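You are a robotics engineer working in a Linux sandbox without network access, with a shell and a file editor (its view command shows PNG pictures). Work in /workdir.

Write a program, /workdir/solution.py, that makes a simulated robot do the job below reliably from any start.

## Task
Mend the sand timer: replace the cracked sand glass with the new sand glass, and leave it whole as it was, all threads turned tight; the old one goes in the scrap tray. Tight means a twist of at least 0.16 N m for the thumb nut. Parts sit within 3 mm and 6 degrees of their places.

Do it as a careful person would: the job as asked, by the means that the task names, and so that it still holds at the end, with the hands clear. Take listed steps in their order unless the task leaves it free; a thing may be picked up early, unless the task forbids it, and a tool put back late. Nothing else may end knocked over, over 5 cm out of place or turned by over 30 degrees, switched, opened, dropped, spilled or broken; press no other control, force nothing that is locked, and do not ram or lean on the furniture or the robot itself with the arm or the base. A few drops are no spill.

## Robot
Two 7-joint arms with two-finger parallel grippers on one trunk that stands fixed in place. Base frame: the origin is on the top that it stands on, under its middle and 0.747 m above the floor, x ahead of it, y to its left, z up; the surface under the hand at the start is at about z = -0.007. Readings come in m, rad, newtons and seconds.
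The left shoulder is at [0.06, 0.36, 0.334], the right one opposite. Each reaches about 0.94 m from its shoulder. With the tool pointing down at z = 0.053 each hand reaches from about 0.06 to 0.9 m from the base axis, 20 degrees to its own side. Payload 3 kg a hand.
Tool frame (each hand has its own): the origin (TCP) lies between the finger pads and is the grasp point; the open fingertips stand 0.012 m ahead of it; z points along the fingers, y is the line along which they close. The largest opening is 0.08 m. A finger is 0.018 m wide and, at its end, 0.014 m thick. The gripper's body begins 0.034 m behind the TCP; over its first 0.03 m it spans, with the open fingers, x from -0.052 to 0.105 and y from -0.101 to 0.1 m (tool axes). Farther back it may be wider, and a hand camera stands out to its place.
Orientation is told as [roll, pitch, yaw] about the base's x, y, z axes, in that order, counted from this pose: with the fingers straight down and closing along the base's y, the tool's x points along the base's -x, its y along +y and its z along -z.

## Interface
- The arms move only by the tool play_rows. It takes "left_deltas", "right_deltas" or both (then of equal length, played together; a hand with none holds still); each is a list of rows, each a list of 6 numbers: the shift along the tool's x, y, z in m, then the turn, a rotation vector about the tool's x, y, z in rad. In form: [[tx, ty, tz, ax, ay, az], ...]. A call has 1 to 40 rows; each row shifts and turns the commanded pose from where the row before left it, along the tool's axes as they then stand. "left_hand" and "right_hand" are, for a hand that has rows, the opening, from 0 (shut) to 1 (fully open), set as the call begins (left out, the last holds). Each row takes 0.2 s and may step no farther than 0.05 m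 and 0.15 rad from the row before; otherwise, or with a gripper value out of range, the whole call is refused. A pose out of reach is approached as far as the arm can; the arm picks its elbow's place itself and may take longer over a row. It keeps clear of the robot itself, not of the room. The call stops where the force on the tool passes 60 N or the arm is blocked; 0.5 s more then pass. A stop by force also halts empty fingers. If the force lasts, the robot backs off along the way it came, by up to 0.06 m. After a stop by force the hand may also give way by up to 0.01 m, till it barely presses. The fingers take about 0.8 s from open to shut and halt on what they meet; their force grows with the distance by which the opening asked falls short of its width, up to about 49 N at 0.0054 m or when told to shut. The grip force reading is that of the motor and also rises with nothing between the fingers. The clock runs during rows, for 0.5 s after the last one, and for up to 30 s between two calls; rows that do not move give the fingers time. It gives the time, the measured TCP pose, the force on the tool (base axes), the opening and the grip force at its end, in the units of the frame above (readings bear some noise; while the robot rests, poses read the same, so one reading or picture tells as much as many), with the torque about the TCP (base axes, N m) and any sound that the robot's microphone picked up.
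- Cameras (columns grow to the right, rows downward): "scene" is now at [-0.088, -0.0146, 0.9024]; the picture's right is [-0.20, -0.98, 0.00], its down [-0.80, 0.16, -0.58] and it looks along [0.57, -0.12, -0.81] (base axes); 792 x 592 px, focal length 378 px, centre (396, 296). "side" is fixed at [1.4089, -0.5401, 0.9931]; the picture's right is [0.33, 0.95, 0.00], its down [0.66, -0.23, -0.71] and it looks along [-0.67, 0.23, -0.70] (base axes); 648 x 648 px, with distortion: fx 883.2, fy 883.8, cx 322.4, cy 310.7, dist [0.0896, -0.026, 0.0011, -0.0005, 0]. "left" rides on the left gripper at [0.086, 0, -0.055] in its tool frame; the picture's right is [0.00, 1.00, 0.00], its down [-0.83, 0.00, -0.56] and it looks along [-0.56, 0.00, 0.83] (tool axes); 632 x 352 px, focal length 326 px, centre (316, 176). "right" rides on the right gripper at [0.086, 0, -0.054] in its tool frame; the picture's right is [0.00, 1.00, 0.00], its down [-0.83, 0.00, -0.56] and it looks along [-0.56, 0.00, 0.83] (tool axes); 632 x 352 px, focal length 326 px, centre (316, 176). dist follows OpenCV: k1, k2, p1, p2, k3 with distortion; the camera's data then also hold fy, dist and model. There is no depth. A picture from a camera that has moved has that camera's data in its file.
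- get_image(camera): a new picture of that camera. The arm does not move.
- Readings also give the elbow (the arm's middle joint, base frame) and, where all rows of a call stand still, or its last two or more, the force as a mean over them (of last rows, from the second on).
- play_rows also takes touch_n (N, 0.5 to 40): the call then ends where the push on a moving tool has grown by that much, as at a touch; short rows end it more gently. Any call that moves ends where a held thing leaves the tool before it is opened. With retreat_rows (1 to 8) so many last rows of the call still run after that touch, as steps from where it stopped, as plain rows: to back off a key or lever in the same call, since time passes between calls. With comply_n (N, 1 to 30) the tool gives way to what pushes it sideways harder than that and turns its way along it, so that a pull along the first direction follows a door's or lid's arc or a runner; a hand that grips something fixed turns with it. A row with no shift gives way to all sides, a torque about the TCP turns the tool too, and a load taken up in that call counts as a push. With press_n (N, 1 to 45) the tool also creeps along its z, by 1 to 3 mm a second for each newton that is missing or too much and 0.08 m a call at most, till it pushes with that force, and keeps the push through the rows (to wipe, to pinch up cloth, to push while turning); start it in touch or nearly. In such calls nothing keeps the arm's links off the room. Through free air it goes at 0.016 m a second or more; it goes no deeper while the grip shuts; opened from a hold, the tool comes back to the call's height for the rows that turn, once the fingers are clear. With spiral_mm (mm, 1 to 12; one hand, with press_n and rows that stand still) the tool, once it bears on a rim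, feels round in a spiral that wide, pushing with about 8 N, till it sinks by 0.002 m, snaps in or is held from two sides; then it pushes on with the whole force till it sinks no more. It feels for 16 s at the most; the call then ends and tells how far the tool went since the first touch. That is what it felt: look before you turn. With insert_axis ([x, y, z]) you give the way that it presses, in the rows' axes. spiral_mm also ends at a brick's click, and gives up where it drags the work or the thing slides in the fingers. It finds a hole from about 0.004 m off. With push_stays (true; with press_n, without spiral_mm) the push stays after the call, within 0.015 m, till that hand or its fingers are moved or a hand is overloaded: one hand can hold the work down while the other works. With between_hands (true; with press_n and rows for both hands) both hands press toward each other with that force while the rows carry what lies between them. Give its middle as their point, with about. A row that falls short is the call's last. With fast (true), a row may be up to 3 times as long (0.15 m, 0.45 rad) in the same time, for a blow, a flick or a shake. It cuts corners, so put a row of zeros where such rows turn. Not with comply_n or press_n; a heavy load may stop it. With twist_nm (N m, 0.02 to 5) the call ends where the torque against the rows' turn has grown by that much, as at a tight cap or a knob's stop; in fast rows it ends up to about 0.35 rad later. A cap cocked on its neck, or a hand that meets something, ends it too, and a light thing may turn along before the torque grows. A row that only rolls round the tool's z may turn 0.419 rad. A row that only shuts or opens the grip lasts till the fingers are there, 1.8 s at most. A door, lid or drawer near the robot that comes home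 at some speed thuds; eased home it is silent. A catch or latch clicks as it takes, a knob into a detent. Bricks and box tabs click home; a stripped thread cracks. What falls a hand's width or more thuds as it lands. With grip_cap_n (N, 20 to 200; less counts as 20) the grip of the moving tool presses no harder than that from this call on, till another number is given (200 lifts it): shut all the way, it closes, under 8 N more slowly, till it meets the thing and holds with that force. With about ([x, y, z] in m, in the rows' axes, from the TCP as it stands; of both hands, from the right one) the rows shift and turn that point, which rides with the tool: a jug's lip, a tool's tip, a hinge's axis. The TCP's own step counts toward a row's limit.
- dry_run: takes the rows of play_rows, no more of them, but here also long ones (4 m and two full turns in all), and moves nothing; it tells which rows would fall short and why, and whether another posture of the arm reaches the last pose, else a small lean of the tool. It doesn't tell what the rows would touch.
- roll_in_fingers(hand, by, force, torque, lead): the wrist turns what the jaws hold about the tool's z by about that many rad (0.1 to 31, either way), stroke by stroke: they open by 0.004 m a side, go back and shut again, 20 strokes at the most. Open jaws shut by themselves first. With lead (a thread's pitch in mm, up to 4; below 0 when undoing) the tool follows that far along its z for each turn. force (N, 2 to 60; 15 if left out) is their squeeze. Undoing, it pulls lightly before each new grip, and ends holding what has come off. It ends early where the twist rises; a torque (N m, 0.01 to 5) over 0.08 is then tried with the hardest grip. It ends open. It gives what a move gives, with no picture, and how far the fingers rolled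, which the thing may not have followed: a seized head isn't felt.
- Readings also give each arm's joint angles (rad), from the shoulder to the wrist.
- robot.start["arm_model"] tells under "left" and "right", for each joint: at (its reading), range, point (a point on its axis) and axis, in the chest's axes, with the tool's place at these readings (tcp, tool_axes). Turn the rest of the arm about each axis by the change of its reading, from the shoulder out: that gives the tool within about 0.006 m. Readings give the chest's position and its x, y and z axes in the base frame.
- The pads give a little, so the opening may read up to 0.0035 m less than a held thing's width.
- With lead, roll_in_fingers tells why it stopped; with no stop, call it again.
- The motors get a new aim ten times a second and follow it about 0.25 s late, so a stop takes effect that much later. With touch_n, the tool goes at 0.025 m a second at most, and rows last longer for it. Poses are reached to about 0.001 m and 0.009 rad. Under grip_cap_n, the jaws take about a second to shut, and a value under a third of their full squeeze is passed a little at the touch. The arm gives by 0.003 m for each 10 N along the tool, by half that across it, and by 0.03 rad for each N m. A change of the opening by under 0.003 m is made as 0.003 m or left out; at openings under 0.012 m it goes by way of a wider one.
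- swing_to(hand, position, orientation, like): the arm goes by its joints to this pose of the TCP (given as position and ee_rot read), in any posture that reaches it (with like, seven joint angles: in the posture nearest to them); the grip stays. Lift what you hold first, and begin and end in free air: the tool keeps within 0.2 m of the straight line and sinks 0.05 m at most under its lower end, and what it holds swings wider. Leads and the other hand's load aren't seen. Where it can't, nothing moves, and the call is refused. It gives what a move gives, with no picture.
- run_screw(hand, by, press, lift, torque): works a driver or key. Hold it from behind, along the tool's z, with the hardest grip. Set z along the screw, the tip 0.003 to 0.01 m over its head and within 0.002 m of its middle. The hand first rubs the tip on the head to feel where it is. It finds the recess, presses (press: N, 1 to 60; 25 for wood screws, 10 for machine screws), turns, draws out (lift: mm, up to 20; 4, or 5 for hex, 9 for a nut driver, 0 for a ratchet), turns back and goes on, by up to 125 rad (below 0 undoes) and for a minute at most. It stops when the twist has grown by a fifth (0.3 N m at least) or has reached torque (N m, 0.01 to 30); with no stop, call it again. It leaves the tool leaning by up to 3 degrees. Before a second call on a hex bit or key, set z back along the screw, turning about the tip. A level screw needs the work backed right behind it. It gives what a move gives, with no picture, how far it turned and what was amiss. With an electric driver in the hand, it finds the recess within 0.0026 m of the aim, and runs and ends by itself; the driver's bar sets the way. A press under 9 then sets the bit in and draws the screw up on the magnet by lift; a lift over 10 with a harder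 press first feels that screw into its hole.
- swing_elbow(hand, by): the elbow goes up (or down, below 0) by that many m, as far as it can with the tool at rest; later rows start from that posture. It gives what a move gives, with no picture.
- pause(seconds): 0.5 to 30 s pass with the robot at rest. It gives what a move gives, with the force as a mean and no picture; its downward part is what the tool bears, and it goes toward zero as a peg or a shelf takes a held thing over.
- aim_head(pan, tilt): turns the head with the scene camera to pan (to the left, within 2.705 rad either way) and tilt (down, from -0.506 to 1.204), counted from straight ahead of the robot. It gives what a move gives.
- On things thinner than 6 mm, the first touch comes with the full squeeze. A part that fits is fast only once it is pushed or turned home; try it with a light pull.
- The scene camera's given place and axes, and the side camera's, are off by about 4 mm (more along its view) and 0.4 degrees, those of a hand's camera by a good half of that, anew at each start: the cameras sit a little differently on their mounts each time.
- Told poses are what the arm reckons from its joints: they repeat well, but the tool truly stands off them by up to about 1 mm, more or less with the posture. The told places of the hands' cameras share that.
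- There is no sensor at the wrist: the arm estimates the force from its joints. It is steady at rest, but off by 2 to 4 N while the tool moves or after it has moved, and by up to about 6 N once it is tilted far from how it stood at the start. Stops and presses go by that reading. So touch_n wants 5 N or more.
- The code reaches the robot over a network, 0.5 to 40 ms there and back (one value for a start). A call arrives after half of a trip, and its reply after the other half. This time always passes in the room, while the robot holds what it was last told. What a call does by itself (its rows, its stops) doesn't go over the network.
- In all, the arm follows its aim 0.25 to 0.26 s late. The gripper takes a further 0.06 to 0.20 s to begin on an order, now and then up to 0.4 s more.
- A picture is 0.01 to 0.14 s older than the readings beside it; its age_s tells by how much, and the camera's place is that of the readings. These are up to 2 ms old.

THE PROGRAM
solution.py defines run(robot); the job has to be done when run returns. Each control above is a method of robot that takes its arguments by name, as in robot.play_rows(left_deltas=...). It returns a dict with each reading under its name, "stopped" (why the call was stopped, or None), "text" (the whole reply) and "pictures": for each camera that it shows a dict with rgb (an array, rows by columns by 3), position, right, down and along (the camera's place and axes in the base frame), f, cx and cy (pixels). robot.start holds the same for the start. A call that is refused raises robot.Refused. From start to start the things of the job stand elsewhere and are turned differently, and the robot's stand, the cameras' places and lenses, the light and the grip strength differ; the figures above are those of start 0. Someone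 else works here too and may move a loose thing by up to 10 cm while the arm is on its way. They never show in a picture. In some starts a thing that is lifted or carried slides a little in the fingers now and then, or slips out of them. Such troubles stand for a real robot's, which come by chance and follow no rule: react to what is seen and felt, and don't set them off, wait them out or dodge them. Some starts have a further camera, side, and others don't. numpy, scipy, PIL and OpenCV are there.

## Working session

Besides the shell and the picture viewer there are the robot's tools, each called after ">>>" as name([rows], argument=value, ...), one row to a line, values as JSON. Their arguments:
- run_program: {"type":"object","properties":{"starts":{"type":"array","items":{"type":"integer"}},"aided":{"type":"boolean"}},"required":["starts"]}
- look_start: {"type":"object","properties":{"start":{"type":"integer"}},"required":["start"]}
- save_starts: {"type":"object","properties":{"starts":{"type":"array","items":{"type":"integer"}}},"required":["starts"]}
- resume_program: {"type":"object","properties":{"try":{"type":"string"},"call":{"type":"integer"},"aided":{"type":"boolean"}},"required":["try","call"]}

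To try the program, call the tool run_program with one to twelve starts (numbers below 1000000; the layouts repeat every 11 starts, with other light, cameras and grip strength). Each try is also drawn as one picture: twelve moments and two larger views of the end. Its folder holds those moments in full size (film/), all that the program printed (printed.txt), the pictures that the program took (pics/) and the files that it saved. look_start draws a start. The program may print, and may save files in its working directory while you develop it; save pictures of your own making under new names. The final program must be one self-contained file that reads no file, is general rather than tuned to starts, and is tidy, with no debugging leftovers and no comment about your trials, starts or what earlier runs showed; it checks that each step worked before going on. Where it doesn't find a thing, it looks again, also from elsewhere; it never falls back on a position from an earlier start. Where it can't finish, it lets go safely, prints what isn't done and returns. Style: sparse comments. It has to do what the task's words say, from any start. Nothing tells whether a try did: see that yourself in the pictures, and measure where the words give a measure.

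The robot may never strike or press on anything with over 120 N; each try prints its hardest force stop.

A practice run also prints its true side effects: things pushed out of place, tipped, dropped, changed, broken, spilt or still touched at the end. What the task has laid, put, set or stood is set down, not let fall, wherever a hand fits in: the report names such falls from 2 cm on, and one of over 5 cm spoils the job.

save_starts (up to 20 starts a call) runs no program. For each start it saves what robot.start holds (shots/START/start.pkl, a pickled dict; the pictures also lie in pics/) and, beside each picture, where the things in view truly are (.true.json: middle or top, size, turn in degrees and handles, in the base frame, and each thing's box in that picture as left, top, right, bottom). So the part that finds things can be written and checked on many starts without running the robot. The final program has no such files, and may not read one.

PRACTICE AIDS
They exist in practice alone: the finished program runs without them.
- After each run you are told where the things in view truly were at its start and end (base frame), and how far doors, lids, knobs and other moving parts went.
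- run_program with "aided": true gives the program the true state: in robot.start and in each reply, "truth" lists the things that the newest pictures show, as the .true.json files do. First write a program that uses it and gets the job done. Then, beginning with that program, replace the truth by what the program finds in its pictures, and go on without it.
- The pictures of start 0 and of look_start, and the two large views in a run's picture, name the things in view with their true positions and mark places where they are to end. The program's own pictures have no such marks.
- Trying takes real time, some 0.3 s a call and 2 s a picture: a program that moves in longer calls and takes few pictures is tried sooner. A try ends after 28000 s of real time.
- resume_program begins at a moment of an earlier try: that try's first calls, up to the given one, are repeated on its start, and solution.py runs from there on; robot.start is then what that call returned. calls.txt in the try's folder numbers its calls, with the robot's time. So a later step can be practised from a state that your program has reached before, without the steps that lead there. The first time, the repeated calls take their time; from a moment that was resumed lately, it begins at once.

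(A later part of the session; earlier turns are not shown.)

```bash
cd /workdir && cat src/f_job.py
```

```text
# ---------------------------------------------------------------- the job

PITCH, THREAD, STROKE, TIGHT = 0.001, 0.0061, 2 * Arm.TWIST, 0.16
ANY_HEADING, ANY_TWIST, SIDES = np.arange(36) * TURN / 36, np.linspace(-2.2, 2.2, 23), np.arange(3) * TURN / 3
LEANING, MARGINS = turn_y(-0.95), (0.028, 0.018, 0.01)
Hold = namedtuple("Hold", "cost hand width opening held")


class Job:
    def __init__(self, robot):
        self.robot, self.readings = robot, dict(robot.start)
        self.arms = [Arm(robot, self.readings, side) for side in ("left", "right")]
        self.frame = Thing("timer", FRAME, 0.058, 0.183, 0.36, TURN / 3, PLATE_Z + 0.0247, 0.0258, 0.003)
        self.tray = Thing("scrap tray", TRAY, 0.1, 0.03, 0.5, math.pi)
        self.board = Thing("spares board", BOARD, 0.16, 0.014, 0.4, math.pi)
        self.nuts = [Thing(f"{which} thumb nut", NUT, 0.012, NUT_H, 0.45, 0, 0.0165, 0.023, 0.003)
                     for which in ("first", "second", "third")]
        self.plate = Thing("top plate", PLATE, 0.058, PLATE_H, 0.45, TURN / 3, 0.0237, 0.0258, 0.008)
        self.cup = Thing("cup", CUP, 0.025, CUP_H, 0.45, 0, 0.014, 0.0484, 0.0043)
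        self.old = Thing("cracked glass", GLASS, 0.024, GLASS_H, 0.28, 0, 0.118, 0.03, 0.007)
        self.new = Thing("new glass", GLASS + SAND, 0.024, GLASS_H, 0.35, 0, 0.118, 0.03, 0.007)
        for nut, post in zip(self.nuts, POSTS):
            nut.belongs(post + UP * NUT_Z, (0, 90, 180), [NUT_Z])
            nut.girths += [(0.005, nut.width, 180), (0.015, nut.width, 180)]
        self.plate.belongs(UP * PLATE_Z, (0, 17, 160, 180), [PLATE_Z, STUD_Z])
        self.cup.belongs(UP * CUP_Z, (0, 25, 90), [CUP_Z, SEAT_Z])
        self.cup.girths += [(0.003, self.cup.width, 180)]
        for glass in (self.old, self.new):
            glass.belongs(UP * SEAT_Z, (0, 15, 70, 90), [SEAT_Z])
            glass.girths += [(0.087, 0.046, 180), (0.029, 0.046, 180)]
        self.things = [self.frame, self.tray, self.board, self.plate, self.cup, self.old, self.new] + self.nuts
        self.fitted = {part: 0.0 for part in [self.old, self.cup, self.plate] + self.nuts}
        self.twists, self.missed, self.scrapped = {}, [], False
        self.bench = self.arm = self.home = None

    # -------- what stands where

    def where(self, thing):
        if thing in self.fitted:
            return self.frame.pose @ upright(thing.seat + UP * self.fitted[thing])
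        return thing.pose

    def model(self, thing, rough=False):
        """The solids by which a thing is known. The timer's loose-fitting parts only serve for a rough search,
        and the little that shows of a stud above the plate counts threefold."""
        if thing is not self.frame:
            return thing.solids
        solids = FRAME + STUDS * 2 * (self.plate in self.fitted)
        for part, rise in self.fitted.items():
            if part in self.nuts:
                solids += moved(NUT, part.seat + UP * rise)
            elif part is self.plate and rough:
                solids += moved(DISC, part.seat)
            elif part in (self.plate, self.cup):
                solids += blind(moved(part.solids, part.seat))
        return solids

    def obstacles(self, but=None):
        left_out = [but, *self.fitted] + [arm.load for arm in self.arms]
        return [t.pose.apply(t.hull) for t in self.things if t.pose is not None and t not in left_out]

    def clearance(self, pose, but=None, arm=None, pad=0.015):
        return self.bench.clearance((arm or self.arm).underside(pose), self.obstacles(but), pad)

    def raised(self, pose, arm=None, gap=0.01):
        """A pose lifted clear of whatever stands under the arm."""
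        rise = np.clip(gap - self.clearance(pose, arm=arm), 0, max(self.bench.z + 0.45 - pose.p[2], 0))
        return Pose(pose.p + UP * rise, pose.R)

    def head_view(self, pan=None):
        if pan is not None:
            self.readings.update(self.robot.aim_head(pan=pan, tilt=0.95))
        return View(self.robot.get_image(camera="scene")["pictures"]["scene"])

    def survey(self):
        for arm in self.arms:
            self.retire(arm)
        whole = self.model(self.frame, True)
        middle = np.array([0.5, 0.0, 0.0])
        for pan in (None, 0.0, -0.5, 0.5):
            view = self.head_view(pan)
            score, pose = search(view, whole, middle, 0.6, yaws(TURN / 3, 0.5), keep=6)[0]
            if score > self.frame.sure:
                self.frame.pose, self.bench = pose, Bench(view, pose.p)
                self.tray.pose, self.new.pose = (self.spot_from_afar(view, thing) for thing in (self.tray, self.new))
                if self.tray.pose and self.new.pose:
                    score, pose = search(view, BOARD, self.new.pose.p, 0.12, yaws(math.pi, 0.06))[0]
                    self.board.pose = pose if score > self.board.sure else None
                    self.bench.map_out([self.frame, self.tray], self.new, self.board)
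                    return
        raise Trouble("the timer, the tray and the new glass aren't all to be seen")

    def spot_from_afar(self, view, thing):
        found = search(view, self.model(thing, True), np.array([0.5, 0, self.bench.z]), 0.6, thing.turns, keep=10)
        found = [(score, pose) for score, pose in found if score > 0.9 * thing.sure]
        if thing is self.tray:
            rim = TRAY[0].profile
            found = [(score + 0.5 * self.bench.shows(self.bench.top, pose.apply(rim * [1.4, 1.3, 0.5])).mean()
                      - 0.5 * self.bench.shows(self.bench.top, pose.apply(rim * [0.6, 0.6, 0.5])).mean(), pose)
                     for score, pose in found]
        if thing is not self.frame:
            found = [(score, pose) for score, pose in found if np.linalg.norm(pose.p - self.frame.pose.p) > 0.05]
        return max(found, key=FIRST)[1] if found else None

    def look(self):
        view = self.arm.look()
        if self.arm.load:
            for s in self.arm.load.solids:
                view.cover((view.hand @ self.arm.held).apply(
                    s.at + np.concatenate([ring(r + 0.002, z) for r, z in s.profile])))
        return view

    def recognise(self, view, thing, radius):
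        """Move a thing to where a picture shows it, if that is within radius of its last place."""
        pose, solids, near, plate_score = thing.pose, self.model(thing), 0.008, 1.0
        if radius > 0.02:
            rises = (-0.008, 0.0, 0.008) if radius > 0.1 else (0.0,)
            pose = search(view, self.model(thing, True), pose.p, radius, [pose.R @ R for R in thing.turns], rises, 6)[0][1]
        if thing is self.frame and self.plate in self.fitted:
            plate_score, plate = search(view, moved(DISC, self.plate.seat) + blind(solids), pose.p, near)[0]
            pose, near = Pose(plate.p, pose.R), 0.002
        score, pose = search(view, solids, pose.p, near, [pose.R @ R for R in yaws(thing.period, 0.03)], keep=3)[0]
        if min(score, plate_score) < thing.sure:
            return False
        yaw = thing.pose.yaw + wrap(pose.yaw - thing.pose.yaw, thing.period or TURN)
        pose = upright(np.r_[pose.p[:2], thing.pose.p[2]], yaw)
        thing.pose = refine([view], solids, pose, [0.003, 0.003, 0, 0, 0, 0.05 * bool(thing.period)])[0]
        return True

    def overlooking(self, p, twist, height=0.34):
        """High over a place, leaning so that the camera looks nearly straight down; the elbow stays in front."""
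        arm = self.arm
        outward = 0.07 * math.cos(twist - arm.sign * math.pi / 4)
        reach = np.clip(arm.reach(p) + outward, 0.32 + 0.48 * height, 0.73) - outward
        return arm.twisted(arm.around(reach, arm.bearing(p), self.bench.z + height), twist).nudged([0, 0, 0, 0, 0.35, 0])

    def seek(self, thing):
        """Look for a thing from high up and from several sides, then with the head."""
        for twist in np.array([0.8, 2.3, -0.8]) * self.arm.sign:
            self.travel(self.overlooking(thing.pose.p, twist))
            if self.recognise(self.look(), thing, 0.14):
                return
        if thing.rests:
            raise thing.doubt("isn't where it was")
        self.retire(self.arm)
        pose = self.spot_from_afar(self.head_view(), thing)
        if pose is None:
            raise Trouble(f"the {thing.name} isn't to be seen")
        thing.pose = upright(np.r_[pose.p[:2], thing.pose.p[2]], pose.yaw)

    def sight(self, thing, station, radius=0.008):
        """Go to station(), a pose near the thing, until the thing is seen from there where it is thought to be."""
        for _ in range(5):
            self.travel(station())
            view, before = self.look(), thing.pose
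            if not self.recognise(view, thing, radius):
                if not self.recognise(view, thing, 0.04):
                    self.seek(thing)
            elif np.linalg.norm(thing.pose.p - before.p) < 0.005 + radius / 8:
                return view
        raise thing.doubt("can't be made out")

    def pinpoint(self, thing, station):
        """Come to station() by way of a view at right angles, since a camera is sure only across its view."""
        arm, solids = self.arm, self.model(thing)
        for _ in range(3):
            first = self.sight(thing, lambda: self.raised(station().nudged([0, 0, 0, 0, 0, arm.aside(station())])))
            self.travel(station())
            views, pose = [first, self.look()], thing.pose
            if thing is self.frame:
                turns = [pose.R @ turn_z(a) for a in np.arange(-3, 4) * 0.012]
                pose = sweep(views, solids, pose.p, 0.002, turns, [0.0], 0.08, 1.0)[0][0][1]
            else:
                shifts = np.outer(np.arange(-14, 15) * 0.001, unit(first.camera.p - pose.apply(UP * thing.height / 2)))
                pose = Pose(pose.p + shifts[views[1].scan(solids, pose, shifts, 2.5).argmax()], pose.R)
            pose = refine(views, solids, pose, [0.003, 0.003, 0.001, 0, 0, 0.05 * bool(thing.period)])[0]
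            if min(view.score(solids, pose) for view in views) > 0.8 * thing.sure:
                level = abs(pose.p[2] - thing.pose.p[2]) < 0.002
                thing.pose = Pose(np.r_[pose.p[:2], thing.pose.p[2]], pose.R) if level else pose
                return views
            self.seek(thing)
        raise thing.doubt("can't be made out")

    # -------- getting about

    @staticmethod
    def outside(arm, pose):
        """The same lean with the wrist at half reach and high up, where it is free to bend and straighten."""
        reach = 0.58 + arm.reach(pose.p) - arm.reach(pose.apply(UP * 0.2))
        above = arm.twisted(arm.around(reach, arm.bearing(pose.p), 0.33), arm.twist(pose))
        return Pose(above.p, above.R @ turn_z(-pose.yaw) @ pose.R)

    def retire(self, arm):
        goal = arm.twisted(arm.around(0.52, 0.5 * arm.sign, 0.42), arm.sign * math.pi / 4)
        if np.linalg.norm(arm.aim.p - goal.p) < 0.01:
            return
        if arm.aim.tilt > 0.5:
            self.travel(self.outside(arm, arm.aim), arm)
        if self.arm:
            self.travel(goal, arm)
        else:
            arm.move(goal, 0.045, 0.02)

    def travel(self, goal, arm=None):
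        """Go to a pose, just high enough to clear everything on the way even if the load slides down a little."""
        arm = arm or self.arm
        distance = np.linalg.norm((goal.p - arm.aim.p)[:2])
        if distance > 0.015 or abs(arm.twist(goal) - arm.twist(arm.aim)) > 0.1:
            gap = 0.03 if arm.load and distance > 0.05 else 0.01
            way = np.array([self.raised(pose, arm, gap).p for pose in arm.path(arm.aim, goal, 30)])
            spans = np.linalg.norm(way[:, None, :2] - way[:, :2], axis=2)
            heights = (way[:, 2] - 0.8 * np.maximum(spans - 0.03, 0)).max(1)
            arm.rise_to(heights[0])
            arm.square_elbow()
            arm.glide(Pose(np.r_[goal.p[:2], heights[-1]], goal.R), 0.035, heights)
            arm.square_elbow()
        arm.move(goal, 0.03, 0.002)

    def margin(self, pose, but, arm=None):
        """How much room the hand has all round at a pose; below zero, how deep it would go into something."""
        for pad in MARGINS + (0.003,):
            clearance = self.clearance(pose, but, arm, pad)
            if clearance > 0.004:
                return pad
        return 0.1 * clearance - 0.02

    def roomiest(self, p, headings, but, others=()):
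        """The hand's pose at p with the most room and the least twist; the other headings serve if none has room."""
        def merit(heading):
            twist = self.arm.twist(upright(p, heading))
            return (self.margin(upright(p, heading), but) - 0.002 * abs(twist - self.arm.sign * 0.4)
                    + 0.02 * (heading in headings) - (abs(twist) > Arm.TWIST + 0.05))

        return upright(p, max([*headings, *others], key=merit))

    def use(self, *places, part=None):
        """Work with the arm that reaches these places best and has room to take the part."""
        def strain(arm):
            reaches, room = np.array([arm.reach(p) for p in places]), 0.0
            if part and part not in self.fitted:
                room = max(self.margin(arm.twisted(part.pose.apply(UP * part.grip), t), part, arm) for t in ANY_TWIST)
            return (np.abs(reaches - 0.5).max() + 2 * (reaches.max() > 0.77) + 2 * arm.crowded(np.array(places)).any()
                    - 15 * room - 0.12 * (arm is self.arm))

        best, idle = sorted(self.arms, key=strain)
        self.retire(idle)
        self.switch_to(best)

    def switch_to(self, arm):
        if arm is not self.arm:
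            for each in self.arms:
                self.retire(each)
            self.arm = arm
        if not arm.calibrated:
            self.calibrate()

    def calibrate(self):
        """Find how the hand's camera really sits, from three sides of the timer and a touch on it."""
        arm, frame = self.arm, self.frame
        solids = self.model(frame)
        for _ in range(3):
            self.seek(frame)
            self.travel(arm.twisted(frame.pose.apply(UP * 0.245), TURN / 3))
            views = [self.look()]
            for _ in range(2):
                arm.roll(-TURN / 3)
                views.append(self.look())
            turns = [frame.pose.R @ turn_z(a) for a in (-0.06, 0, 0.06)]
            found = [search(v, solids, frame.pose.p, 0.018, turns, np.arange(-5, 6) * 0.003)[0] for v in views]
            if min(score for score, _ in found) > frame.sure:
                break
        else:
            raise Trouble("the timer can't be made out")
        terms = np.concatenate([np.c_[np.eye(3), -v.camera.R] for v in views] + [np.c_[np.zeros((3, 3)), np.eye(3) / 10]])
        x = np.linalg.lstsq(terms, np.concatenate([pose.p for _, pose in found] + [np.zeros(3)]), rcond=None)[0]
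        arm.mount = upright(x[3:])
        for view in views:
            view.camera = view.camera @ arm.mount
        pose, rest = refine(views, solids, Pose(x[:3], found[0][1].R), [0.003] * 3 + [0, 0, 0.05], [0.002] * 3 + [0.005] * 3)
        table = frame.pose.p[2] if any(a.calibrated for a in self.arms) else self.feel_table(pose)
        arm.mount = arm.mount @ rest @ upright(UP @ views[0].camera.R * (table - pose.p[2]))
        frame.pose = upright(np.r_[pose.p[:2], table], pose.yaw)
        arm.calibrated = True

    def feel_table(self, timer):
        arm, knob = self.arm, PLATE_Z + PLATE_H + Arm.TIP
        arm.jaws(0.0)
        arm.move(Pose(timer.apply(UP * (knob + 0.014)), arm.pose.R), 0.02, 0.002)
        if arm.lower(upright(timer.apply(UP * (knob - 0.016)))) < 0.001:
            raise Trouble("the timer's knob isn't felt where it is seen")
        table = arm.pose.p[2] - knob
        arm.rise_to(table + knob + 0.04)
        self.bench.z = table
        for thing, height in ((self.tray, 0), (self.board, 0), (self.new, 0.008)):
            if thing.pose:
                thing.pose.p[2] = table + height
        return table

    # -------- taking and setting down

    def headings(self, part):
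        """Parts in the timer are held between two posts; so is the plate, from a side that lets it go back as it was."""
        if part not in self.fitted and part is not self.plate:
            return ANY_HEADING
        return self.where(part).yaw + SIDES[np.abs(wrap(self.arm.twist(self.frame.pose) + SIDES)) < Arm.TWIST]

    def grasp(self, part):
        arm = self.arm
        arm.jaws(0.0)
        if abs(arm.read("opening") - part.width + 0.001) > 0.004:
            arm.jaws(part.opening)
            return False
        part.pose = self.where(part)
        held = arm.pose.inverse() @ part.pose
        arm.load, arm.held = part, upright(held.p * [1, 0, 1], held.yaw)
        return True

    def take(self, part):
        arm = self.arm
        if part in self.nuts and part in self.fitted:
            return self.unscrew(part)
        landmark = self.frame if part in self.fitted else part

        def station():
            hand = self.roomiest(self.where(part).apply(UP * part.grip), self.headings(part), landmark,
                                 ANY_HEADING if part is self.plate else ())
            if landmark is part and self.margin(hand, part) < 0:
                raise part.doubt("stands too close to something")
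            return hand.nudged([0, 0, 0.06, 0, 0, 0])

        arm.jaws(max(part.opening, 0.035))
        self.pinpoint(landmark, station)
        hand = upright(self.where(part).apply(UP * part.grip), arm.aim.yaw)
        arm.move(hand.nudged([0, 0, 0.02, 0, 0, 0]), 0.02, 0.0007)
        if arm.lower(hand) > 0.002 or not self.grasp(part):
            raise part.doubt("can't be gripped")
        self.fitted.pop(part, None)
        arm.shift(UP * 0.024, 8)
        arm.shift(UP * 0.02, 2)

    def gauge(self):
        """Measure how the load sits in the fingers; it may have slid down in them."""
        arm, part = self.arm, self.arm.load
        view = arm.look()
        view.camera = view.hand.inverse() @ view.camera
        shifts = np.array([(x, 0, z) for x in np.arange(-12, 13) for z in np.arange(-28, 9)]) * 5e-4
        scores = view.scan(part.solids, arm.held, shifts, 2.0) - np.abs(shifts) @ [25, 0, 6]
        pose = Pose(arm.held.p + shifts[scores.argmax()], arm.held.R)
        pose = refine([view], part.solids, pose, [3e-4, 2e-4, 0.002, 0.01, 0.01, 0.05 * bool(part.period)])[0]
        if view.score(part.solids, pose) > part.sure:
            arm.held = pose

    def set_down(self, goal, leeway):
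        """Lower the load onto a pose and let go; if it is held up sooner or not at all, lift it again and say so."""
        arm = self.arm
        hand = goal @ arm.held.inverse()
        top = max(arm.pose.p[2], hand.p[2] + leeway + 0.004)
        arm.move(Pose(np.r_[hand.p[:2], top], hand.R), 0.02, 0.001)
        arm.move(hand.nudged([0, 0, leeway + 0.004, 0, 0, 0]), 0.015, 0.0004)
        if arm.lower(hand.nudged([0, 0, -0.004, 0, 0, 0])) > 0.0065:
            self.gauge()
        if abs((arm.pose @ arm.held).p[2] - goal.p[2]) > 0.003:
            arm.rise_to(top, 0.01)
            return False
        self.let_go()
        return True

    def offset(self, view, part, pose, rises=(0.0,)):
        """How far from a pose a part between the open fingers is seen, in the hand's axes."""
        play = (part.opening - part.width) / 2 + 0.0015
        shifts = np.array([(x, y, z) for x in np.arange(-5, 6) * 5e-4 for y in np.arange(-play, play, 5e-4) for z in rises])
        return shifts[view.scan(part.solids, pose, shifts @ view.hand.R.T, 2.0).argmax()]

    def let_go(self):
        """Open the fingers and draw them off. A part may cling to a pad: a dip wipes it off, a new grip centres it."""
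        arm, part, lift = self.arm, self.arm.load, 0.012
        part.pose, away = arm.pose @ arm.held, arm.aim.R[:, 2]
        for attempt in range(5):
            arm.load = None
            arm.jaws(part.opening)
            arm.shift(-away * 0.001)
            arm.shift(away * (lift + 0.001), 3)
            _, aside, rise = self.offset(arm.look(), part, part.pose, (0.0, lift))
            if not rise and (abs(aside) < 0.0012 or attempt > 0):
                return
            arm.shift(-away * lift, 4)
            arm.jaws(part.width - 0.001)
            arm.load = part
        raise Trouble(f"the {part.name} clings to the fingers")

    def free_place(self, part, hulls, stances=(), lying=False):
        """The best bare place for a part, turned as the hand is to be; stances are further hand poses that need room."""
        arm, bench, radius, timer = self.arm, self.bench, part.radius, self.frame
        hulls = hulls + [timer.pose.p + timer.hull * [1.25, 1.25, 1]]
        places = bench.cells.reshape(-1, 3) * FLAT + UP * bench.z
        reach = np.linalg.norm(places[:, :2] - arm.shoulder, axis=1)
        places = places[(bench.room.ravel() > radius + 0.012) & (reach > 0.29) & (reach < 0.76) & ~arm.crowded(places)][::2]
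        gap = np.min([apart(places, hull) for hull in hulls], axis=0) - radius
        room, edge = (grid[bench.index(places)] for grid in (bench.room, bench.edge))
        reach, distance = (np.linalg.norm(places[:, :2] - p[:2], axis=1) for p in (arm.shoulder, timer.pose.p))
        ways = np.linspace(timer.pose.p, places, 12)
        beyond = np.any([apart(ways, t.pose.apply(t.hull)) < -0.01 for t in (self.tray, self.board) if t.pose], axis=(0, 1))
        wants = [0.15 - np.abs(reach - 0.53), edge - 0.1, room - radius - 0.03 - 0.06 * lying, gap - 0.025 - 0.035 * lying,
                 2 * (distance - 0.15 - radius / 2)]
        cost = distance + 0.25 * beyond - 3 * np.minimum(wants, 0).sum(0)
        usable = np.flatnonzero((gap > 0.015) & (places[:, 0] > 0.2))
        twists = sorted(ANY_TWIST, key=lambda twist: abs(twist - 0.4 * arm.sign))
        ends = patch([-part.height / 2, part.height / 2], [0], 0) * lying

        def fits(points):
            return min(bench.room[bench.index(points)].min(), *(apart(points, hull).min() for hull in hulls)) > 0.02

        def clear(hand, pad):
            return bench.clearance(np.r_[arm.body(hand), arm.fingertips(hand, part.opening + 0.006)], hulls, pad) > 0.01

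        for _, k, pad in sorted((cost[k] - 6 * pad, k, pad) for k in usable for pad in MARGINS):
            for twist in twists:
                spot = arm.twisted(places[k], twist)
                hands = [spot @ stance for stance in stances]
                if (all(map(arm.at_ease, hands)) and fits(spot.apply(ends)) and all(clear(hand, pad) for hand in hands)
                        and (lying or clear(spot @ upright(UP * part.grip), pad)) and all(map(arm.reaches, hands))):
                    return spot
        return None

    def put(self, part, place, heading):
        arm = self.arm
        goal = upright(place, heading + arm.held.yaw)
        self.travel((goal @ arm.held.inverse()).nudged([0, 0, 0.045, 0, 0, 0]))
        self.gauge()
        if not self.set_down(goal, 0.004):
            self.bench.room[np.linalg.norm(self.bench.cells - place, axis=2) < 0.03] = 0
            raise part.doubt("doesn't come down flat")
        part.pose = upright(np.r_[part.pose.p[:2], place[2]], part.pose.yaw)
        arm.shift(UP * 0.04, 3)

    def park(self, part):
        """Set a part aside, leaving room for the larger ones that are still to come and for the glass in the tray."""
        hulls = self.obstacles() + [self.tray.pose.apply(self.old.hull)]
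        for later in (self.plate, self.cup):
            if later in self.fitted and self.old in self.fitted and later.radius > part.radius:
                spot = self.free_place(later, hulls)
                hulls += [spot.p + ring(max(later.radius, 0.043), later.height)] if spot else []
        spot = self.free_place(part, hulls) or self.free_place(part, self.obstacles())
        if not spot:
            raise Stuck(f"there is no room for the {part.name}")
        self.put(part, spot.p, spot.yaw)

    def scrap(self, part):
        arm, tray = self.arm, self.tray
        self.sight(tray, lambda: self.raised(arm.twisted(tray.pose.p, arm.sign * 0.8) @ upright([-0.04, 0, 0.18])), 0.1)
        place = tray.pose.apply(UP * 0.004)
        self.put(part, place, self.roomiest(place + UP * part.grip, ANY_HEADING, tray).yaw)

    def fit(self, part):
        """Set the glass, the cup or the plate in its place in the timer."""
        arm, frame = self.arm, self.frame

        def station():
            p = frame.pose.apply(UP * (frame.height + 0.012 - arm.held.p[2]))
            sides = frame.pose.yaw + SIDES - arm.held.yaw * (part is self.plate)
            return self.roomiest(p, sides[:1] if part is self.plate else sides, frame, sides)

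        for _ in range(4):
            self.pinpoint(frame, station)
            hand = arm.aim
            self.gauge()
            yaw = hand.yaw + arm.held.yaw
            if part.period:
                yaw += wrap(frame.pose.yaw - yaw, part.period)
            leeway = 0.021 if part is self.plate else 0.01
            if self.set_down(upright(frame.pose.apply(part.seat), yaw), leeway):
                self.fitted[part] = 0.0
                arm.rise_to(frame.pose.p[2] + 0.23)
                return
        raise part.doubt("doesn't go into its place")
```

```bash
cd /workdir && cat src/g_nuts.py
```

```text
    # -------- the nuts

    def at_nut(self, nut, twist, above=0.0):
        return self.arm.twisted(self.where(nut).apply(UP * (nut.grip + above)), twist)

    def inward(self, nut):
        return -unit(self.frame.pose.R @ (nut.seat * FLAT))

    def nut_rise(self, nut, views):
        """How high a nut stands over its seat in two crossed views."""
        pose, shifts = self.where(nut), np.outer(np.arange(-16, 17) * 2.5e-4, UP)
        pose = Pose(pose.p + shifts[sum(view.scan(NUT, pose, shifts, 2.0) for view in views).argmax()], pose.R)
        pose = refine(views, NUT, pose, [5e-4, 5e-4, 0.002, 0, 0, 0])[0]
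        if max(view.score(NUT, pose) for view in views) < 0.7 * nut.sure:
            raise nut.doubt("isn't seen on its stud")
        return self.frame.pose.local(pose.p)[2] - NUT_Z

    def reach_nut(self, nut, twist):
        arm = self.arm
        arm.jaws(nut.opening)
        views = self.pinpoint(self.frame, lambda: self.at_nut(nut, twist, 0.045))
        rise = self.nut_rise(nut, views)
        if abs(rise - self.fitted[nut]) > 0.0008:
            self.fitted[nut] = max(rise, 0.0)
        arm.move(self.at_nut(nut, twist, 0.02), 0.015, 0.001)
        if arm.lower(self.at_nut(nut, twist)) > 0.002:
            raise Trouble(f"the fingers don't go round the {nut.name}")

    def follow(self, part, views):
        """Find the timer again round the part that is between the fingers; returns how far it has swung."""
        before, axis = self.frame.pose, part.seat * FLAT
        rough, fine = (moved(self.model(self.frame, flag), -axis) for flag in (True, False))
        pivot = np.r_[self.arm.pose.p[:2], before.p[2]]
        for span in (0.7, math.pi):
            turns = [turn_z(before.yaw + a) for a in np.arange(-span, span, 0.05)]
            poses = [refine(views, rough, pose, [0.002, 0.002, 0.001, 0, 0, 0.05])[0]
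                     for view in views for _, pose in search(view, rough, pivot, 0.003, turns, keep=3)[:1]]
            score, pose = max(((np.mean([v.score(rough, pose) for v in views]), pose) for pose in poses), key=FIRST)
            if score > self.frame.sure:
                pose = refine(views, fine, Pose(np.r_[pose.p[:2], pivot[2]], pose.R), [0.001, 0.001, 0, 0, 0, 0.02])[0]
                self.frame.pose = pose @ upright(-axis)
                return wrap(pose.yaw - before.yaw)
        raise Trouble("the timer is lost from sight")

    def pinch(self, nut):
        if abs(self.arm.jaws(0.0) - nut.width) > 0.004:
            raise Trouble(f"the {nut.name} can't be gripped")

    def grip_nut(self, nut):
        """A light push down and toward the middle keeps all three feet on the table, so the timer doesn't swing."""
        arm = self.arm
        arm.move(upright(self.at_nut(nut, 0).p, arm.aim.yaw), 0.005)
        self.pinch(nut)
        arm.shift(0.0008 * self.inward(nut) - 0.0016 * UP)

    def turn_nut(self, nut, angle, **options):
        stopped = self.arm.roll(angle, UP * angle / TURN * PITCH, **options)
        if stopped:
            raise Trouble(f"the {nut.name} doesn't turn: {stopped}")
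        self.fitted[nut] = float(np.clip(self.fitted[nut] + angle / TURN * PITCH, 0, THREAD))

    def free_nut(self, nut):
        """Open the fingers till the nut stands midway between them; returns that picture."""
        arm = self.arm
        for _ in range(4):
            arm.jaws(nut.opening)
            view = self.look()
            if abs(self.offset(view, nut, upright(np.r_[arm.pose.p[:2], self.where(nut).p[2]]))[1]) < 0.0019:
                return view
            arm.jaws(nut.width - 0.001)
        raise Trouble(f"the {nut.name} clings to the fingers")

    def regrip(self, nut, twist):
        """Let a nut go and wind the wrist back; returns the timer's swing and the nut's height as they are seen."""
        arm = self.arm
        arm.shift((arm.pose.p - arm.aim.p) * FLAT)
        views = [self.free_nut(nut)]
        arm.wind(twist, UP * (self.at_nut(nut, 0).p[2] - arm.pose.p[2]))
        views.append(self.look())
        return self.follow(nut, views), self.nut_rise(nut, views)

    def unscrew(self, nut):
        """Run a nut up its stud and lift it off. Strokes are short until the timer is seen not to swing along."""
        self.reach_nut(nut, -Arm.TWIST)
        if self.fitted[nut] > THREAD - 0.0008 and self.lift_nut(nut):
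            return
        left, angle, swung = THREAD - self.fitted[nut] + 0.5 * PITCH, TURN / 12, 0.0
        for _ in range(24):
            self.grip_nut(nut)
            self.turn_nut(nut, angle)
            swing, rise = self.regrip(nut, -Arm.TWIST)
            left = max(left - (angle - swing) / TURN * PITCH, THREAD - rise - 0.0008)
            if left < 0 and self.lift_nut(nut):
                return
            angle, swung = (STROKE, swung) if abs(swing) < 0.15 else (TURN / 12, swung + abs(swing))
            if swung > 0.9:
                break
        raise Trouble(f"the {nut.name} doesn't come off")

    def lift_nut(self, nut):
        """Lift a nut a little, and on if the timer is felt and seen to stay behind."""
        arm, plate = self.arm, self.where(self.plate)
        arm.move(upright(self.at_nut(nut, 0).p, arm.aim.yaw), 0.005, 0.0007)
        if not self.grasp(nut):
            return False
        rise, idle, height = self.fitted.pop(nut), arm.read("ft_force")[2], arm.aim.p[2]
        for _ in range(2):
            arm.shift(UP * 0.006, 3)
            if idle - arm.read("ft_force")[2] > 6:
                break
        else:
            score, seen = search(self.look(), DISC, plate.p, 0.004, rises=np.arange(-2, 14) * 0.001)[0]
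            if score > 0.8 * self.plate.sure and seen.p[2] < plate.p[2] + 0.004:
                arm.shift(UP * 0.022, 4)
                return True
        arm.shift(UP * (height - 0.002 - arm.aim.p[2]), 5)
        self.fitted[nut], arm.load = rise, None
        self.regrip(nut, -Arm.TWIST)
        return False

    def start_nut(self, nut):
        """Set the held nut on its stud, feeling round if it lands on the tip, and give it its first turn."""
        arm, frame = self.arm, self.frame
        self.pinpoint(frame, lambda: arm.twisted(frame.pose.apply(nut.seat + UP * (0.035 + nut.grip)), Arm.TWIST))
        self.gauge()
        hand = upright(frame.pose.apply(nut.seat + UP * THREAD), arm.aim.yaw + arm.held.yaw) @ arm.held.inverse()
        for start in [UP * 0.007, *ring(0.0012, 0.007, 6)]:
            arm.move(Pose(hand.p + start, hand.R), 0.01, 0.0005)
            short = arm.lower(hand.nudged([0, 0, -0.003, 0, 0, 0]))
            if short < 0.0055:
                break
        else:
            raise nut.doubt("doesn't go onto its stud")
        if short < 0.001:
            raise Trouble(f"the {nut.name} doesn't meet its stud")
        arm.shift(0.0006 * self.inward(nut) - 0.0008 * UP)
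        self.fitted[nut], arm.load = THREAD, None
        self.turn_nut(nut, -STROKE, about=arm.held.p)
        self.regrip(nut, Arm.TWIST)

    def screw_on(self, nut):
        """Run a nut down its stud to just short of its seat."""
        if nut in self.fitted and not nut.astray:
            self.reach_nut(nut, Arm.TWIST)
        else:
            self.carry(nut, self.start_nut, self.frame)
        for count in range(14):
            flats = min(math.floor(12 * self.fitted[nut] / PITCH - 1.5), 9)
            if flats <= 0:
                return self.arm.shift(UP * 0.045, 3)
            self.grip_nut(nut)
            self.turn_nut(nut, -flats * TURN / 12)
            swing, rise = self.regrip(nut, Arm.TWIST)
            self.fitted[nut] -= swing / TURN * PITCH
            self.fitted[nut] = float(np.clip(self.fitted[nut], rise - 0.0007, rise + 0.0007))
            if swing < -0.3 and rise < PITCH:
                self.fitted[nut] = 0.0
            if count > 2 and rise > THREAD - PITCH:
                break
        self.arm.shift(UP * 0.045, 3)
        self.unscrew(nut)
        raise Trouble(f"the {nut.name} doesn't run down its thread")

    # -------- with both hands

    def turn_timer(self, yaw):
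        """Lift the timer a little by its knob and set it down turned, and nearer to where it first stood."""
        arm, frame = self.arm, self.frame

        def missing():
            return wrap(yaw - frame.pose.yaw)

        def station():
            poses = [frame.pose @ upright(UP * (frame.grip + 0.047), k * TURN / 6) for k in range(6)]
            poses = [pose for pose in poses if abs(arm.twist(pose)) < Arm.TWIST]
            return min(poses, key=lambda pose: abs(arm.twist(pose) + missing() / 2))

        for _ in range(4):
            if abs(missing()) < 0.06:
                return
            arm.jaws(frame.opening)
            self.pinpoint(frame, station)
            hand = upright(frame.pose.apply(UP * frame.grip), arm.aim.yaw)
            arm.move(hand.nudged([0, 0, 0.02, 0, 0, 0]), 0.015, 0.0007)
            if arm.lower(hand) > 0.002 or not self.grasp(frame):
                raise Trouble("the timer's knob can't be gripped")
            angle, by = missing(), (self.home.p - frame.pose.p) * FLAT
            try:
                arm.shift(UP * 0.01, 4)
                arm.roll(angle, by * (np.linalg.norm(by) < 0.04), rate=0.12)
                arm.lower(hand)
            except Dropped:
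                raise Trouble("the timer slipped out of the fingers") from None
            finally:
                pose, arm.load = arm.pose @ arm.held, None
                frame.pose = upright(np.r_[pose.p[:2], frame.pose.p[2]], pose.yaw)
            arm.jaws(frame.opening)
            self.follow(self.plate, [self.look()])
            arm.shift(UP * 0.045, 3)
        raise Trouble("the timer can't be turned")

    def beside(self, timer, nut, heading, back=0.0):
        """The helping hand's pose with its fingers on both sides of a nut; it leans away from the working hand."""
        return (upright(timer.apply(nut.seat + UP * self.fitted[nut]), heading)
                @ Pose(np.array([-0.004 - back, 0, 0.019 + back / 3]), LEANING))

    def stance(self, nut):
        """Which arm steadies the timer for a nut, at which other nut, and how the timer has to stand for that."""
        options = []
        for helper, worker in (self.arms, self.arms[::-1]):
            other = self.nuts[(self.nuts.index(nut) - helper.sign) % 3]
            slant = math.atan2(*(nut.seat - other.seat)[1::-1])
            for angle in (0.95, 0.7, 1.2, 0.45):
                heading = helper.bearing(self.frame.pose.p) - helper.sign * angle
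                timer = upright(self.frame.pose.p, heading - slant)
                room = min(self.clearance(self.beside(timer, other, heading, back), self.frame, helper, 0.035)
                           for back in (0, 0.03, 0.06, 0.13))
                cost = (100 * max(0.015 - room, 0) + 10 * max(worker.reach(timer.p) - 0.65, 0)
                        + abs(angle - 0.95) + 0.1 * (worker is not self.arm))
                options.append((cost, worker, helper, other, slant, timer))
        return min(options, key=FIRST)[1:]

    def steadied(self, nut, work, sense):
        """The timer is too light to bear a twist, so the other hand steadies it at the next nut and feels the twist there."""
        worker, helper, other, slant, timer = self.stance(nut)
        frame = self.frame
        self.switch_to(worker)
        self.turn_timer(timer.yaw)
        self.reach_nut(nut, worker.twist(upright(self.where(nut).p, frame.pose.yaw + slant + (6 - sense) * TURN / 12)))
        heading = frame.pose.yaw + slant
        ready = self.beside(frame.pose, other, heading, 0.13)
        helper.jaws(0.04)
        if helper.aim.tilt < 0.5:
            self.travel(self.outside(helper, ready), helper)
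        self.travel(ready, helper)
        try:
            helper.move(self.beside(frame.pose, other, heading, 0.025), 0.02, 0.001)
            helper.move(self.beside(frame.pose, other, heading), 0.005, 0.001)
            idle, lever = np.array(helper.read("ft_force")), sense * np.cross(frame.pose.R @ (nut.seat - other.seat), UP)
            helper.jaws(other.width + 0.003)
            work(nut, lambda: float((helper.read("ft_force") - idle) @ lever))
        finally:
            helper.jaws(0.04)
            helper.move(ready, 0.02)
        worker.shift(UP * 0.045, 3)

    def loosen(self, nut, felt):
        """Undo a nut till felt(), the twist on it, is gone."""
        arm = self.arm
        start = arm.twist(arm.aim)
        for stroke in range(8):
            self.pinch(nut)
            self.turn_nut(nut, TURN / 6, rate=0.07)
            twist = felt()
            arm.jaws(nut.opening)
            if stroke and twist < TIGHT:
                return
            arm.wind(start)
        raise Trouble(f"the {nut.name} doesn't come loose")

    def tighten(self, nut, felt):
        """Turn a nut in short strokes till felt(), the twist on it, is well over what counts as tight."""
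        arm = self.arm
        start, wanted = arm.twist(arm.aim), 2 * TIGHT
        for _ in range(20):
            self.pinch(nut)
            twist = 0.0
            while twist < 2 * TIGHT and start - arm.twist(arm.aim) < TURN / 6 - 0.01:
                self.turn_nut(nut, -TURN / (36 if twist < 0.3 * TIGHT else 72))
                twist = max(twist, felt())
            arm.jaws(nut.opening)
            if twist >= wanted:
                self.twists[nut], self.fitted[nut] = twist, 0.0
                return
            if twist > TIGHT:
                wanted = max(0.85 * wanted, 1.2 * TIGHT)
            arm.wind(start)
        raise Trouble(f"the {nut.name} doesn't get tight")
```

```bash
cd /workdir && cat src/h_fallen.py src/i_main.py
```

```text
    # -------- parts that have fallen

    def look_round(self, p, height):
        """Pictures of a place from four sides."""
        self.use(p)
        arm, views = self.arm, []
        arm.jaws(Arm.SPAN)
        back = 0.27 * (self.bench.z + height - p[2])
        for twist in np.array([2.2, 0.8, -0.8, -2.2]) * math.copysign(1, arm.twist(arm.aim)):
            self.travel(self.raised(self.overlooking(arm.twisted(p, twist).apply(np.array([-back, 0, 0])), twist, height)))
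            views.append(self.look())
        return views

    def others(self, part):
        """Points on everything else that is known to stand on the table."""
        things = [t for t in self.things if t is not part and self.where(t) is not None]
        return np.concatenate([self.where(t).apply(t.skin) for t in things])

    def hunt(self, part, views, places):
        """The score and likeliest pose of a loose part, whichever way up; places are (middle, radius) of level areas."""
        middle = UP * part.height / 2
        solids, taken = moved(DISC if part is self.plate else part.solids, -middle), cKDTree(self.others(part))
        skin, compass = part.skin - middle, yaws(TURN, 0.2 if part.height > 0.1 else 0.53)

        def pulled(pose):
            for spread in (0.008, 0.004):
                pose = refine(views, solids, pose, [0.004, 0.004, spread, 0.2, 0.2, 0])[0]
            return pose

        def score(pose):
            scores = np.array([view.score(solids, pose) for view in views])
            if part in self.nuts or part is self.cup:
                core, around = pose.p + ring(0.005), pose.p + ring(part.radius + 0.008)
                scores += np.clip([view.yellowness(core) - view.yellowness(around) for view in views], 0, 0.3) - 0.1
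            return np.sort(scores) @ [0, 0.2, 0.4, 0.4] - 3 * max((taken.query(pose.apply(skin))[0] < 0.004).mean() - 0.5, 0)

        def evidence(pose):
            return sum((view.hits(solids, pose) - 0.25).sum() for view in views)

        found = []
        for level, radius in places:
            for tilt in part.rests:
                lean = turn_y(math.radians(tilt))
                rest = level - UP * (skin @ lean[2]).min()
                turns, rises = ([R @ lean for R in compass], [0.003]) if tilt % 180 else ([lean], [0, 0.004, 0.008])
                poses = sweep(views, solids, rest, radius, turns, rises, views[0].camera.p[2] - rest[2], 0.4 if tilt else 0.18)[0]
                found += [pulled(pose) for _, pose in poses[:5]] or [Pose(rest, lean)]
        best = max(found, key=score)
        top = score(best)
        near = [pose for pose in found if np.linalg.norm(pose.p - best.p) < 0.02]
        if part in self.nuts:
            near += [pulled(Pose(best.p, R @ turn_y(math.pi / 2))) for R in compass]
        for _ in range(2):
            best = max(near, key=evidence)
            near += [pulled(best @ Pose(UP * k * part.height / 5 * (part.height < 0.1), turn_y(math.pi))) for k in (-1, 0, 1)]
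        return top, max(near, key=evidence) @ upright(-middle)

    def locate(self, part, radius):
        """Search in and round the place where a part was last, then make sure of it from nearer by."""
        last = self.where(part).p * FLAT + UP * self.bench.z
        part.pose = upright(last)
        self.fitted.pop(part, None)
        ledges = [(self.frame.pose.p + UP * z, 0.06) for z in part.ledges]
        around = (last + ring(0.2, count=6)).clip([0.28, -0.7, -1], [0.8, 0.7, 1])
        for centre, radius in [(last, radius)] + [(centre, 0.2) for centre in around]:
            score, pose = self.hunt(part, self.look_round(centre, 0.26), [(centre, radius)] + ledges * (radius > 0.1))
            if score > 0.8 * part.sure:
                skin = pose.apply(part.skin)
                level = np.r_[pose.apply(UP * part.height / 2)[:2], skin[:, 2].min()]
                views = self.look_round(level, skin[:, 2].max() + 0.11 - self.bench.z)
                score, pose = self.hunt(part, views, [(level - UP * 0.003, 0.015)])
                if score > 1.2 * part.sure:
                    return pose
        raise Stuck(f"the {part.name} is nowhere to be seen")

    def seated(self, part):
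        off = self.frame.pose.local(part.pose.apply(np.outer([0, part.grip], UP))) - part.seat
        if np.abs(off[:, :2]).max() < 0.004 and -0.003 < off[0, 2] < 0.012 and part.pose.tilt < 0.4:
            self.fitted[part] = off[0, 2] if off[0, 2] > 0.002 else 0.0
        return part in self.fitted

    def handy(self, part):
        """Whether a part stands upright where it can be taken in the usual way."""
        if part.pose.tilt * max(part.radius, part.height / 2) > 0.003:
            return False
        p = part.pose.p
        part.pose = upright(np.r_[p[:2], self.bench.z] if p[2] < self.bench.z + 0.002 else p)
        self.use(p, self.frame.pose.p, part=part)
        self.arm.jaws(max(part.opening, 0.035) + 0.003)
        return 0.28 < self.arm.reach(p) < 0.77 and self.margin(self.roomiest(p + UP * part.grip, ANY_HEADING, part), part) > 0

    def landings(self, part, held):
        """Hand poses over the table from which a held part comes to stand or lie, as (cost, pose, tilt), best first."""
        options, rests = [], np.radians([0, -90, 90, 180])
        tipping = np.abs(np.abs(np.sin(rests)) * math.pi / 2 - math.atan2(part.width, part.height)) - 0.07
        for lean in np.radians(range(-50, 75, 5)):
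            hand = Pose(np.zeros(3), turn_y(lean))
            load = hand @ held
            foot = load.apply(part.skin)[:, 2].min()
            low = min(foot, self.arm.fingertips(hand, 0)[:, 2].min(), hand.apply(Arm.PALM)[:, 2].min() - 0.003)
            if foot - low < 0.013:
                off = np.abs(wrap(math.atan2(load.R[0, 2], load.R[2, 2]) - rests)) / tipping
                costs = off + 3 * off ** 6 + [0, 2, 2.2, 5.5] + (0.3 if lean > 0 else 1) * lean ** 2 + 40 * (foot - low)
                options.append((costs, Pose(-np.r_[load.apply(UP * part.height / 2)[:2], low], hand.R)))
        return sorted((min(((costs[k], pose, rest) for costs, pose in options), key=FIRST) for k, rest in enumerate(rests)), key=FIRST)

    def holds(self, part, cramped):
        """The ways to grip a part across its axis, best first. Where it is cramped, the hand may stand off to one side
        with the jaws wide open, and a nut is round enough to be gripped as if it stood."""
        arm, others, hulls = self.arm, self.others(part), self.obstacles(part)
        pose = Pose(part.pose.p, turn_z(math.atan2(*part.pose.R[1::-1, 2])) @ turn_y(part.pose.tilt))
        floor = np.clip(pose.apply(part.skin)[:, 2].min(), self.bench.z, self.bench.z + 0.014)
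        if cramped and part in self.nuts:
            pose = upright(pose.apply(UP * part.height / 2) - UP * part.height / 2)

        def penalty(hand, opening, width):
            body = arm.body(hand)
            room = min(arm.room(hand, opening, width, others), body[:, 2].min() - floor,
                       4 * (arm.fingertips(hand, opening)[:, 2].min() - floor + 0.002),
                       self.bench.clearance(body, [], 0) + 0.008, self.bench.clearance(body[len(Arm.PALM):], hulls, 0.004))
            again = sum(np.linalg.norm(hand.p - old.p) < 0.01 and np.abs(hand.R - old.R).max() < 0.4 for old in self.missed)
            return math.inf if room < -0.001 else (600 * max(0.005 - room, 0) + 2 * again + 2.5 * (not arm.at_ease(hand))
                                                   + 0.5 * hand.tilt ** 2 + 0.05 * abs(arm.twist(hand)))

        found = []
        for height, width, slant in part.girths:
            opening = Arm.SPAN if cramped else width + 0.014
            sides = np.unique(np.array([-1, 0, 1]) * ((opening - width) / 2 - 0.005) * cramped)
            for pitch in np.radians(range(-slant, slant + 1, 5)):
                grip = Pose(UP * height, turn_y(pitch)) @ upright(UP * 0.006)
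                hands = [pose @ Pose(np.zeros(3), R) @ grip @ Pose(np.array([0, y, 0]), np.eye(3)) for R in yaws(TURN, 0.262) for y in sides]
                hands = [hand for hand in hands if hand.tilt < 0.9 and abs(arm.twist(hand)) < Arm.TWIST + 0.25 * cramped]
                if hands and arm.room(grip, width + 0.003, width + 0.003, part.skin) > 0:
                    cost = self.landings(part, grip.inverse())[0][0]
                    found += [Hold(cost + penalty(hand, opening, width), hand, width, opening, grip.inverse()) for hand in hands]
        return sorted((hold for hold in found if hold.cost < math.inf), key=FIRST)

    def approach(self, hand):
        """The nearest pose back along the hand's axis at which the arm is clear of everything."""
        for distance in np.arange(0.04, 0.3, 0.02):
            ready = hand @ upright(UP * distance)
            if self.clearance(ready) > 0.01:
                break
        return ready

    def best_hold(self, part, arms):
        for cramped in (False, True):
            for arm in arms:
                self.switch_to(arm)
                for hold in self.holds(part, cramped)[:200]:
                    if arm.reaches(hold.hand) and arm.reaches(self.approach(hold.hand)):
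                        return hold
        raise Stuck(f"the {part.name} can't be gripped as it lies")

    def pick_up(self, part, hold):
        """Take a part however it lies, coming along the hand's axis."""
        arm, hand = self.arm, hold.hand
        arm.jaws(hold.opening)
        ready = self.approach(hand)
        self.travel(ready)
        if arm.lower(hand, hand.R[:, 2]) > 0.004 or abs(arm.jaws(0.0) - hold.width) > 0.008:
            arm.jaws(hold.opening)
            self.missed.append(hand)
        else:
            arm.load, arm.held = part, hold.held
        arm.shift(ready.p - hand.p, math.ceil(np.linalg.norm(ready.p - hand.p) / 0.006))

    def lay_down(self, part):
        """Set a part down in a roomy place: upright if the hold on it allows, else lying ready for a hold that does."""
        arm, plans = self.arm, []
        for cost, stance, tilt in self.landings(part, arm.held):
            lying = 1 < abs(tilt) < 2
            plans.append((cost + 0.5, [stance], lying))
            if lying:
                across = Pose(np.array([-part.height / 4, 0, 0.025]), turn_y(-0.35))
                plans.append((cost, [stance, upright([0, 0, 0], math.pi * (tilt > 0)) @ across], lying))
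        for cost, stances, lying in sorted(plans, key=FIRST):
            spot = cost < 8 and self.free_place(part, self.obstacles(self.board if lying else None), stances, lying)
            if spot:
                break
        else:
            raise Stuck(f"there is no room for the {part.name}")
        hand = spot @ stances[0]
        self.travel(Pose(hand.p + UP * 0.045, hand.R))
        arm.lower(Pose(hand.p - UP * 0.004, hand.R))
        part.pose, arm.load = arm.pose @ arm.held, None
        arm.jaws(arm.read("opening") + 0.016)
        arm.shift(UP * 0.06, 6)

    def recover(self, part):
        """Find a part that has gone astray, and bring it to stand where it can be taken; the arms take turns at it."""
        for attempt in range(9):
            radius = 0.06 if self.arm.load else 0.2
            if self.arm.load:
                self.lay_down(part)
            part.pose = self.locate(part, radius)
            if part is self.old and part.pose.R[:, 2] @ turn_z(self.arm.bearing(part.pose.p)) @ [-0.2, 0, 1] < 0:
                part.pose = part.pose @ Pose(UP * part.height, turn_y(math.pi))
            if self.seated(part) or self.handy(part):
                part.astray = False
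                return
            self.use(part.pose.p)
            arms = sorted(self.arms, key=lambda arm: arm is self.arm, reverse=attempt % 4 < 2)
            self.pick_up(part, self.best_hold(part, arms))
        raise Stuck(f"the {part.name} can't be set upright")

    # -------- all of it

    def back_off(self):
        arm = self.arm
        arm.ease()
        if not arm.load and arm.read("gripper_force") > 5:
            arm.jaws(arm.read("opening") + 0.007)
        arm.shift(arm.aim.R[:, 2] * np.clip(self.bench.z + 0.33 - arm.pose.p[2], 0, 0.045), 6)
        arm.square_elbow()

    def persist(self, step, *args):
        """Do a step; after a mishap, get clear and go at it again."""
        trouble = None
        for _ in range(7):
            try:
                if trouble and self.arm:
                    self.back_off()
                return step(*args)
            except Dropped:
                arm, part = self.arm, self.arm.load
                part.pose, arm.load = arm.pose @ arm.held, None
                trouble = part.doubt("slipped out of the fingers")
            except (Trouble, self.robot.Refused) as mishap:
                trouble = mishap
            print(f"Mishap: {trouble}")
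        raise Stuck(trouble)

    def carry(self, part, put, to):
        if part.astray:
            self.recover(part)
        if self.arm.load is not part:
            self.use(self.where(part).p, to.pose.p, part=part)
            self.take(part)
        put(part)

    def mend(self):
        frame = self.frame
        self.survey()
        self.persist(self.use, frame.pose.p, self.tray.pose.p)
        self.home, main = frame.pose, self.arm
        for nut in self.nuts:
            self.persist(self.steadied, nut, self.loosen, 1)
        self.persist(self.switch_to, main)
        for part in self.nuts + [self.plate, self.cup]:
            self.persist(self.carry, part, self.park, frame)
        self.persist(self.carry, self.old, self.scrap, self.tray)
        self.scrapped = True
        for part in (self.new, self.cup, self.plate):
            self.persist(self.carry, part, self.fit, frame)
        for nut in self.nuts:
            self.persist(self.screw_on, nut)
        for nut in reversed(self.nuts):
            self.persist(self.steadied, nut, self.tighten, -1)
        self.persist(self.turn_timer, self.home.yaw)

    def unload(self):
        if self.arm:
            self.back_off()
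            if self.arm.load:
                self.lay_down(self.arm.load)

    def leave(self):
        for arm in self.arms:
            self.retire(arm)

    def undone(self):
        return ([] if self.scrapped else ["the cracked glass isn't in the scrap tray"]) + [
            f"the {part.name} isn't in its place" for part in (self.new, self.cup, self.plate) if part not in self.fitted] + [
            f"the {nut.name} hasn't been tightened" for nut in self.nuts if nut not in self.twists]


def run(robot):
    job = Job(robot)
    for stage in (job.mend, lambda: job.persist(job.unload), lambda: job.persist(job.leave)):
        try:
            stage()
        except (Stuck, Trouble, robot.Refused) as trouble:
            print(f"Stopped: {trouble}")
    print("Not done: " + "; ".join(job.undone()) if job.undone() else "The sand timer is mended.")
```

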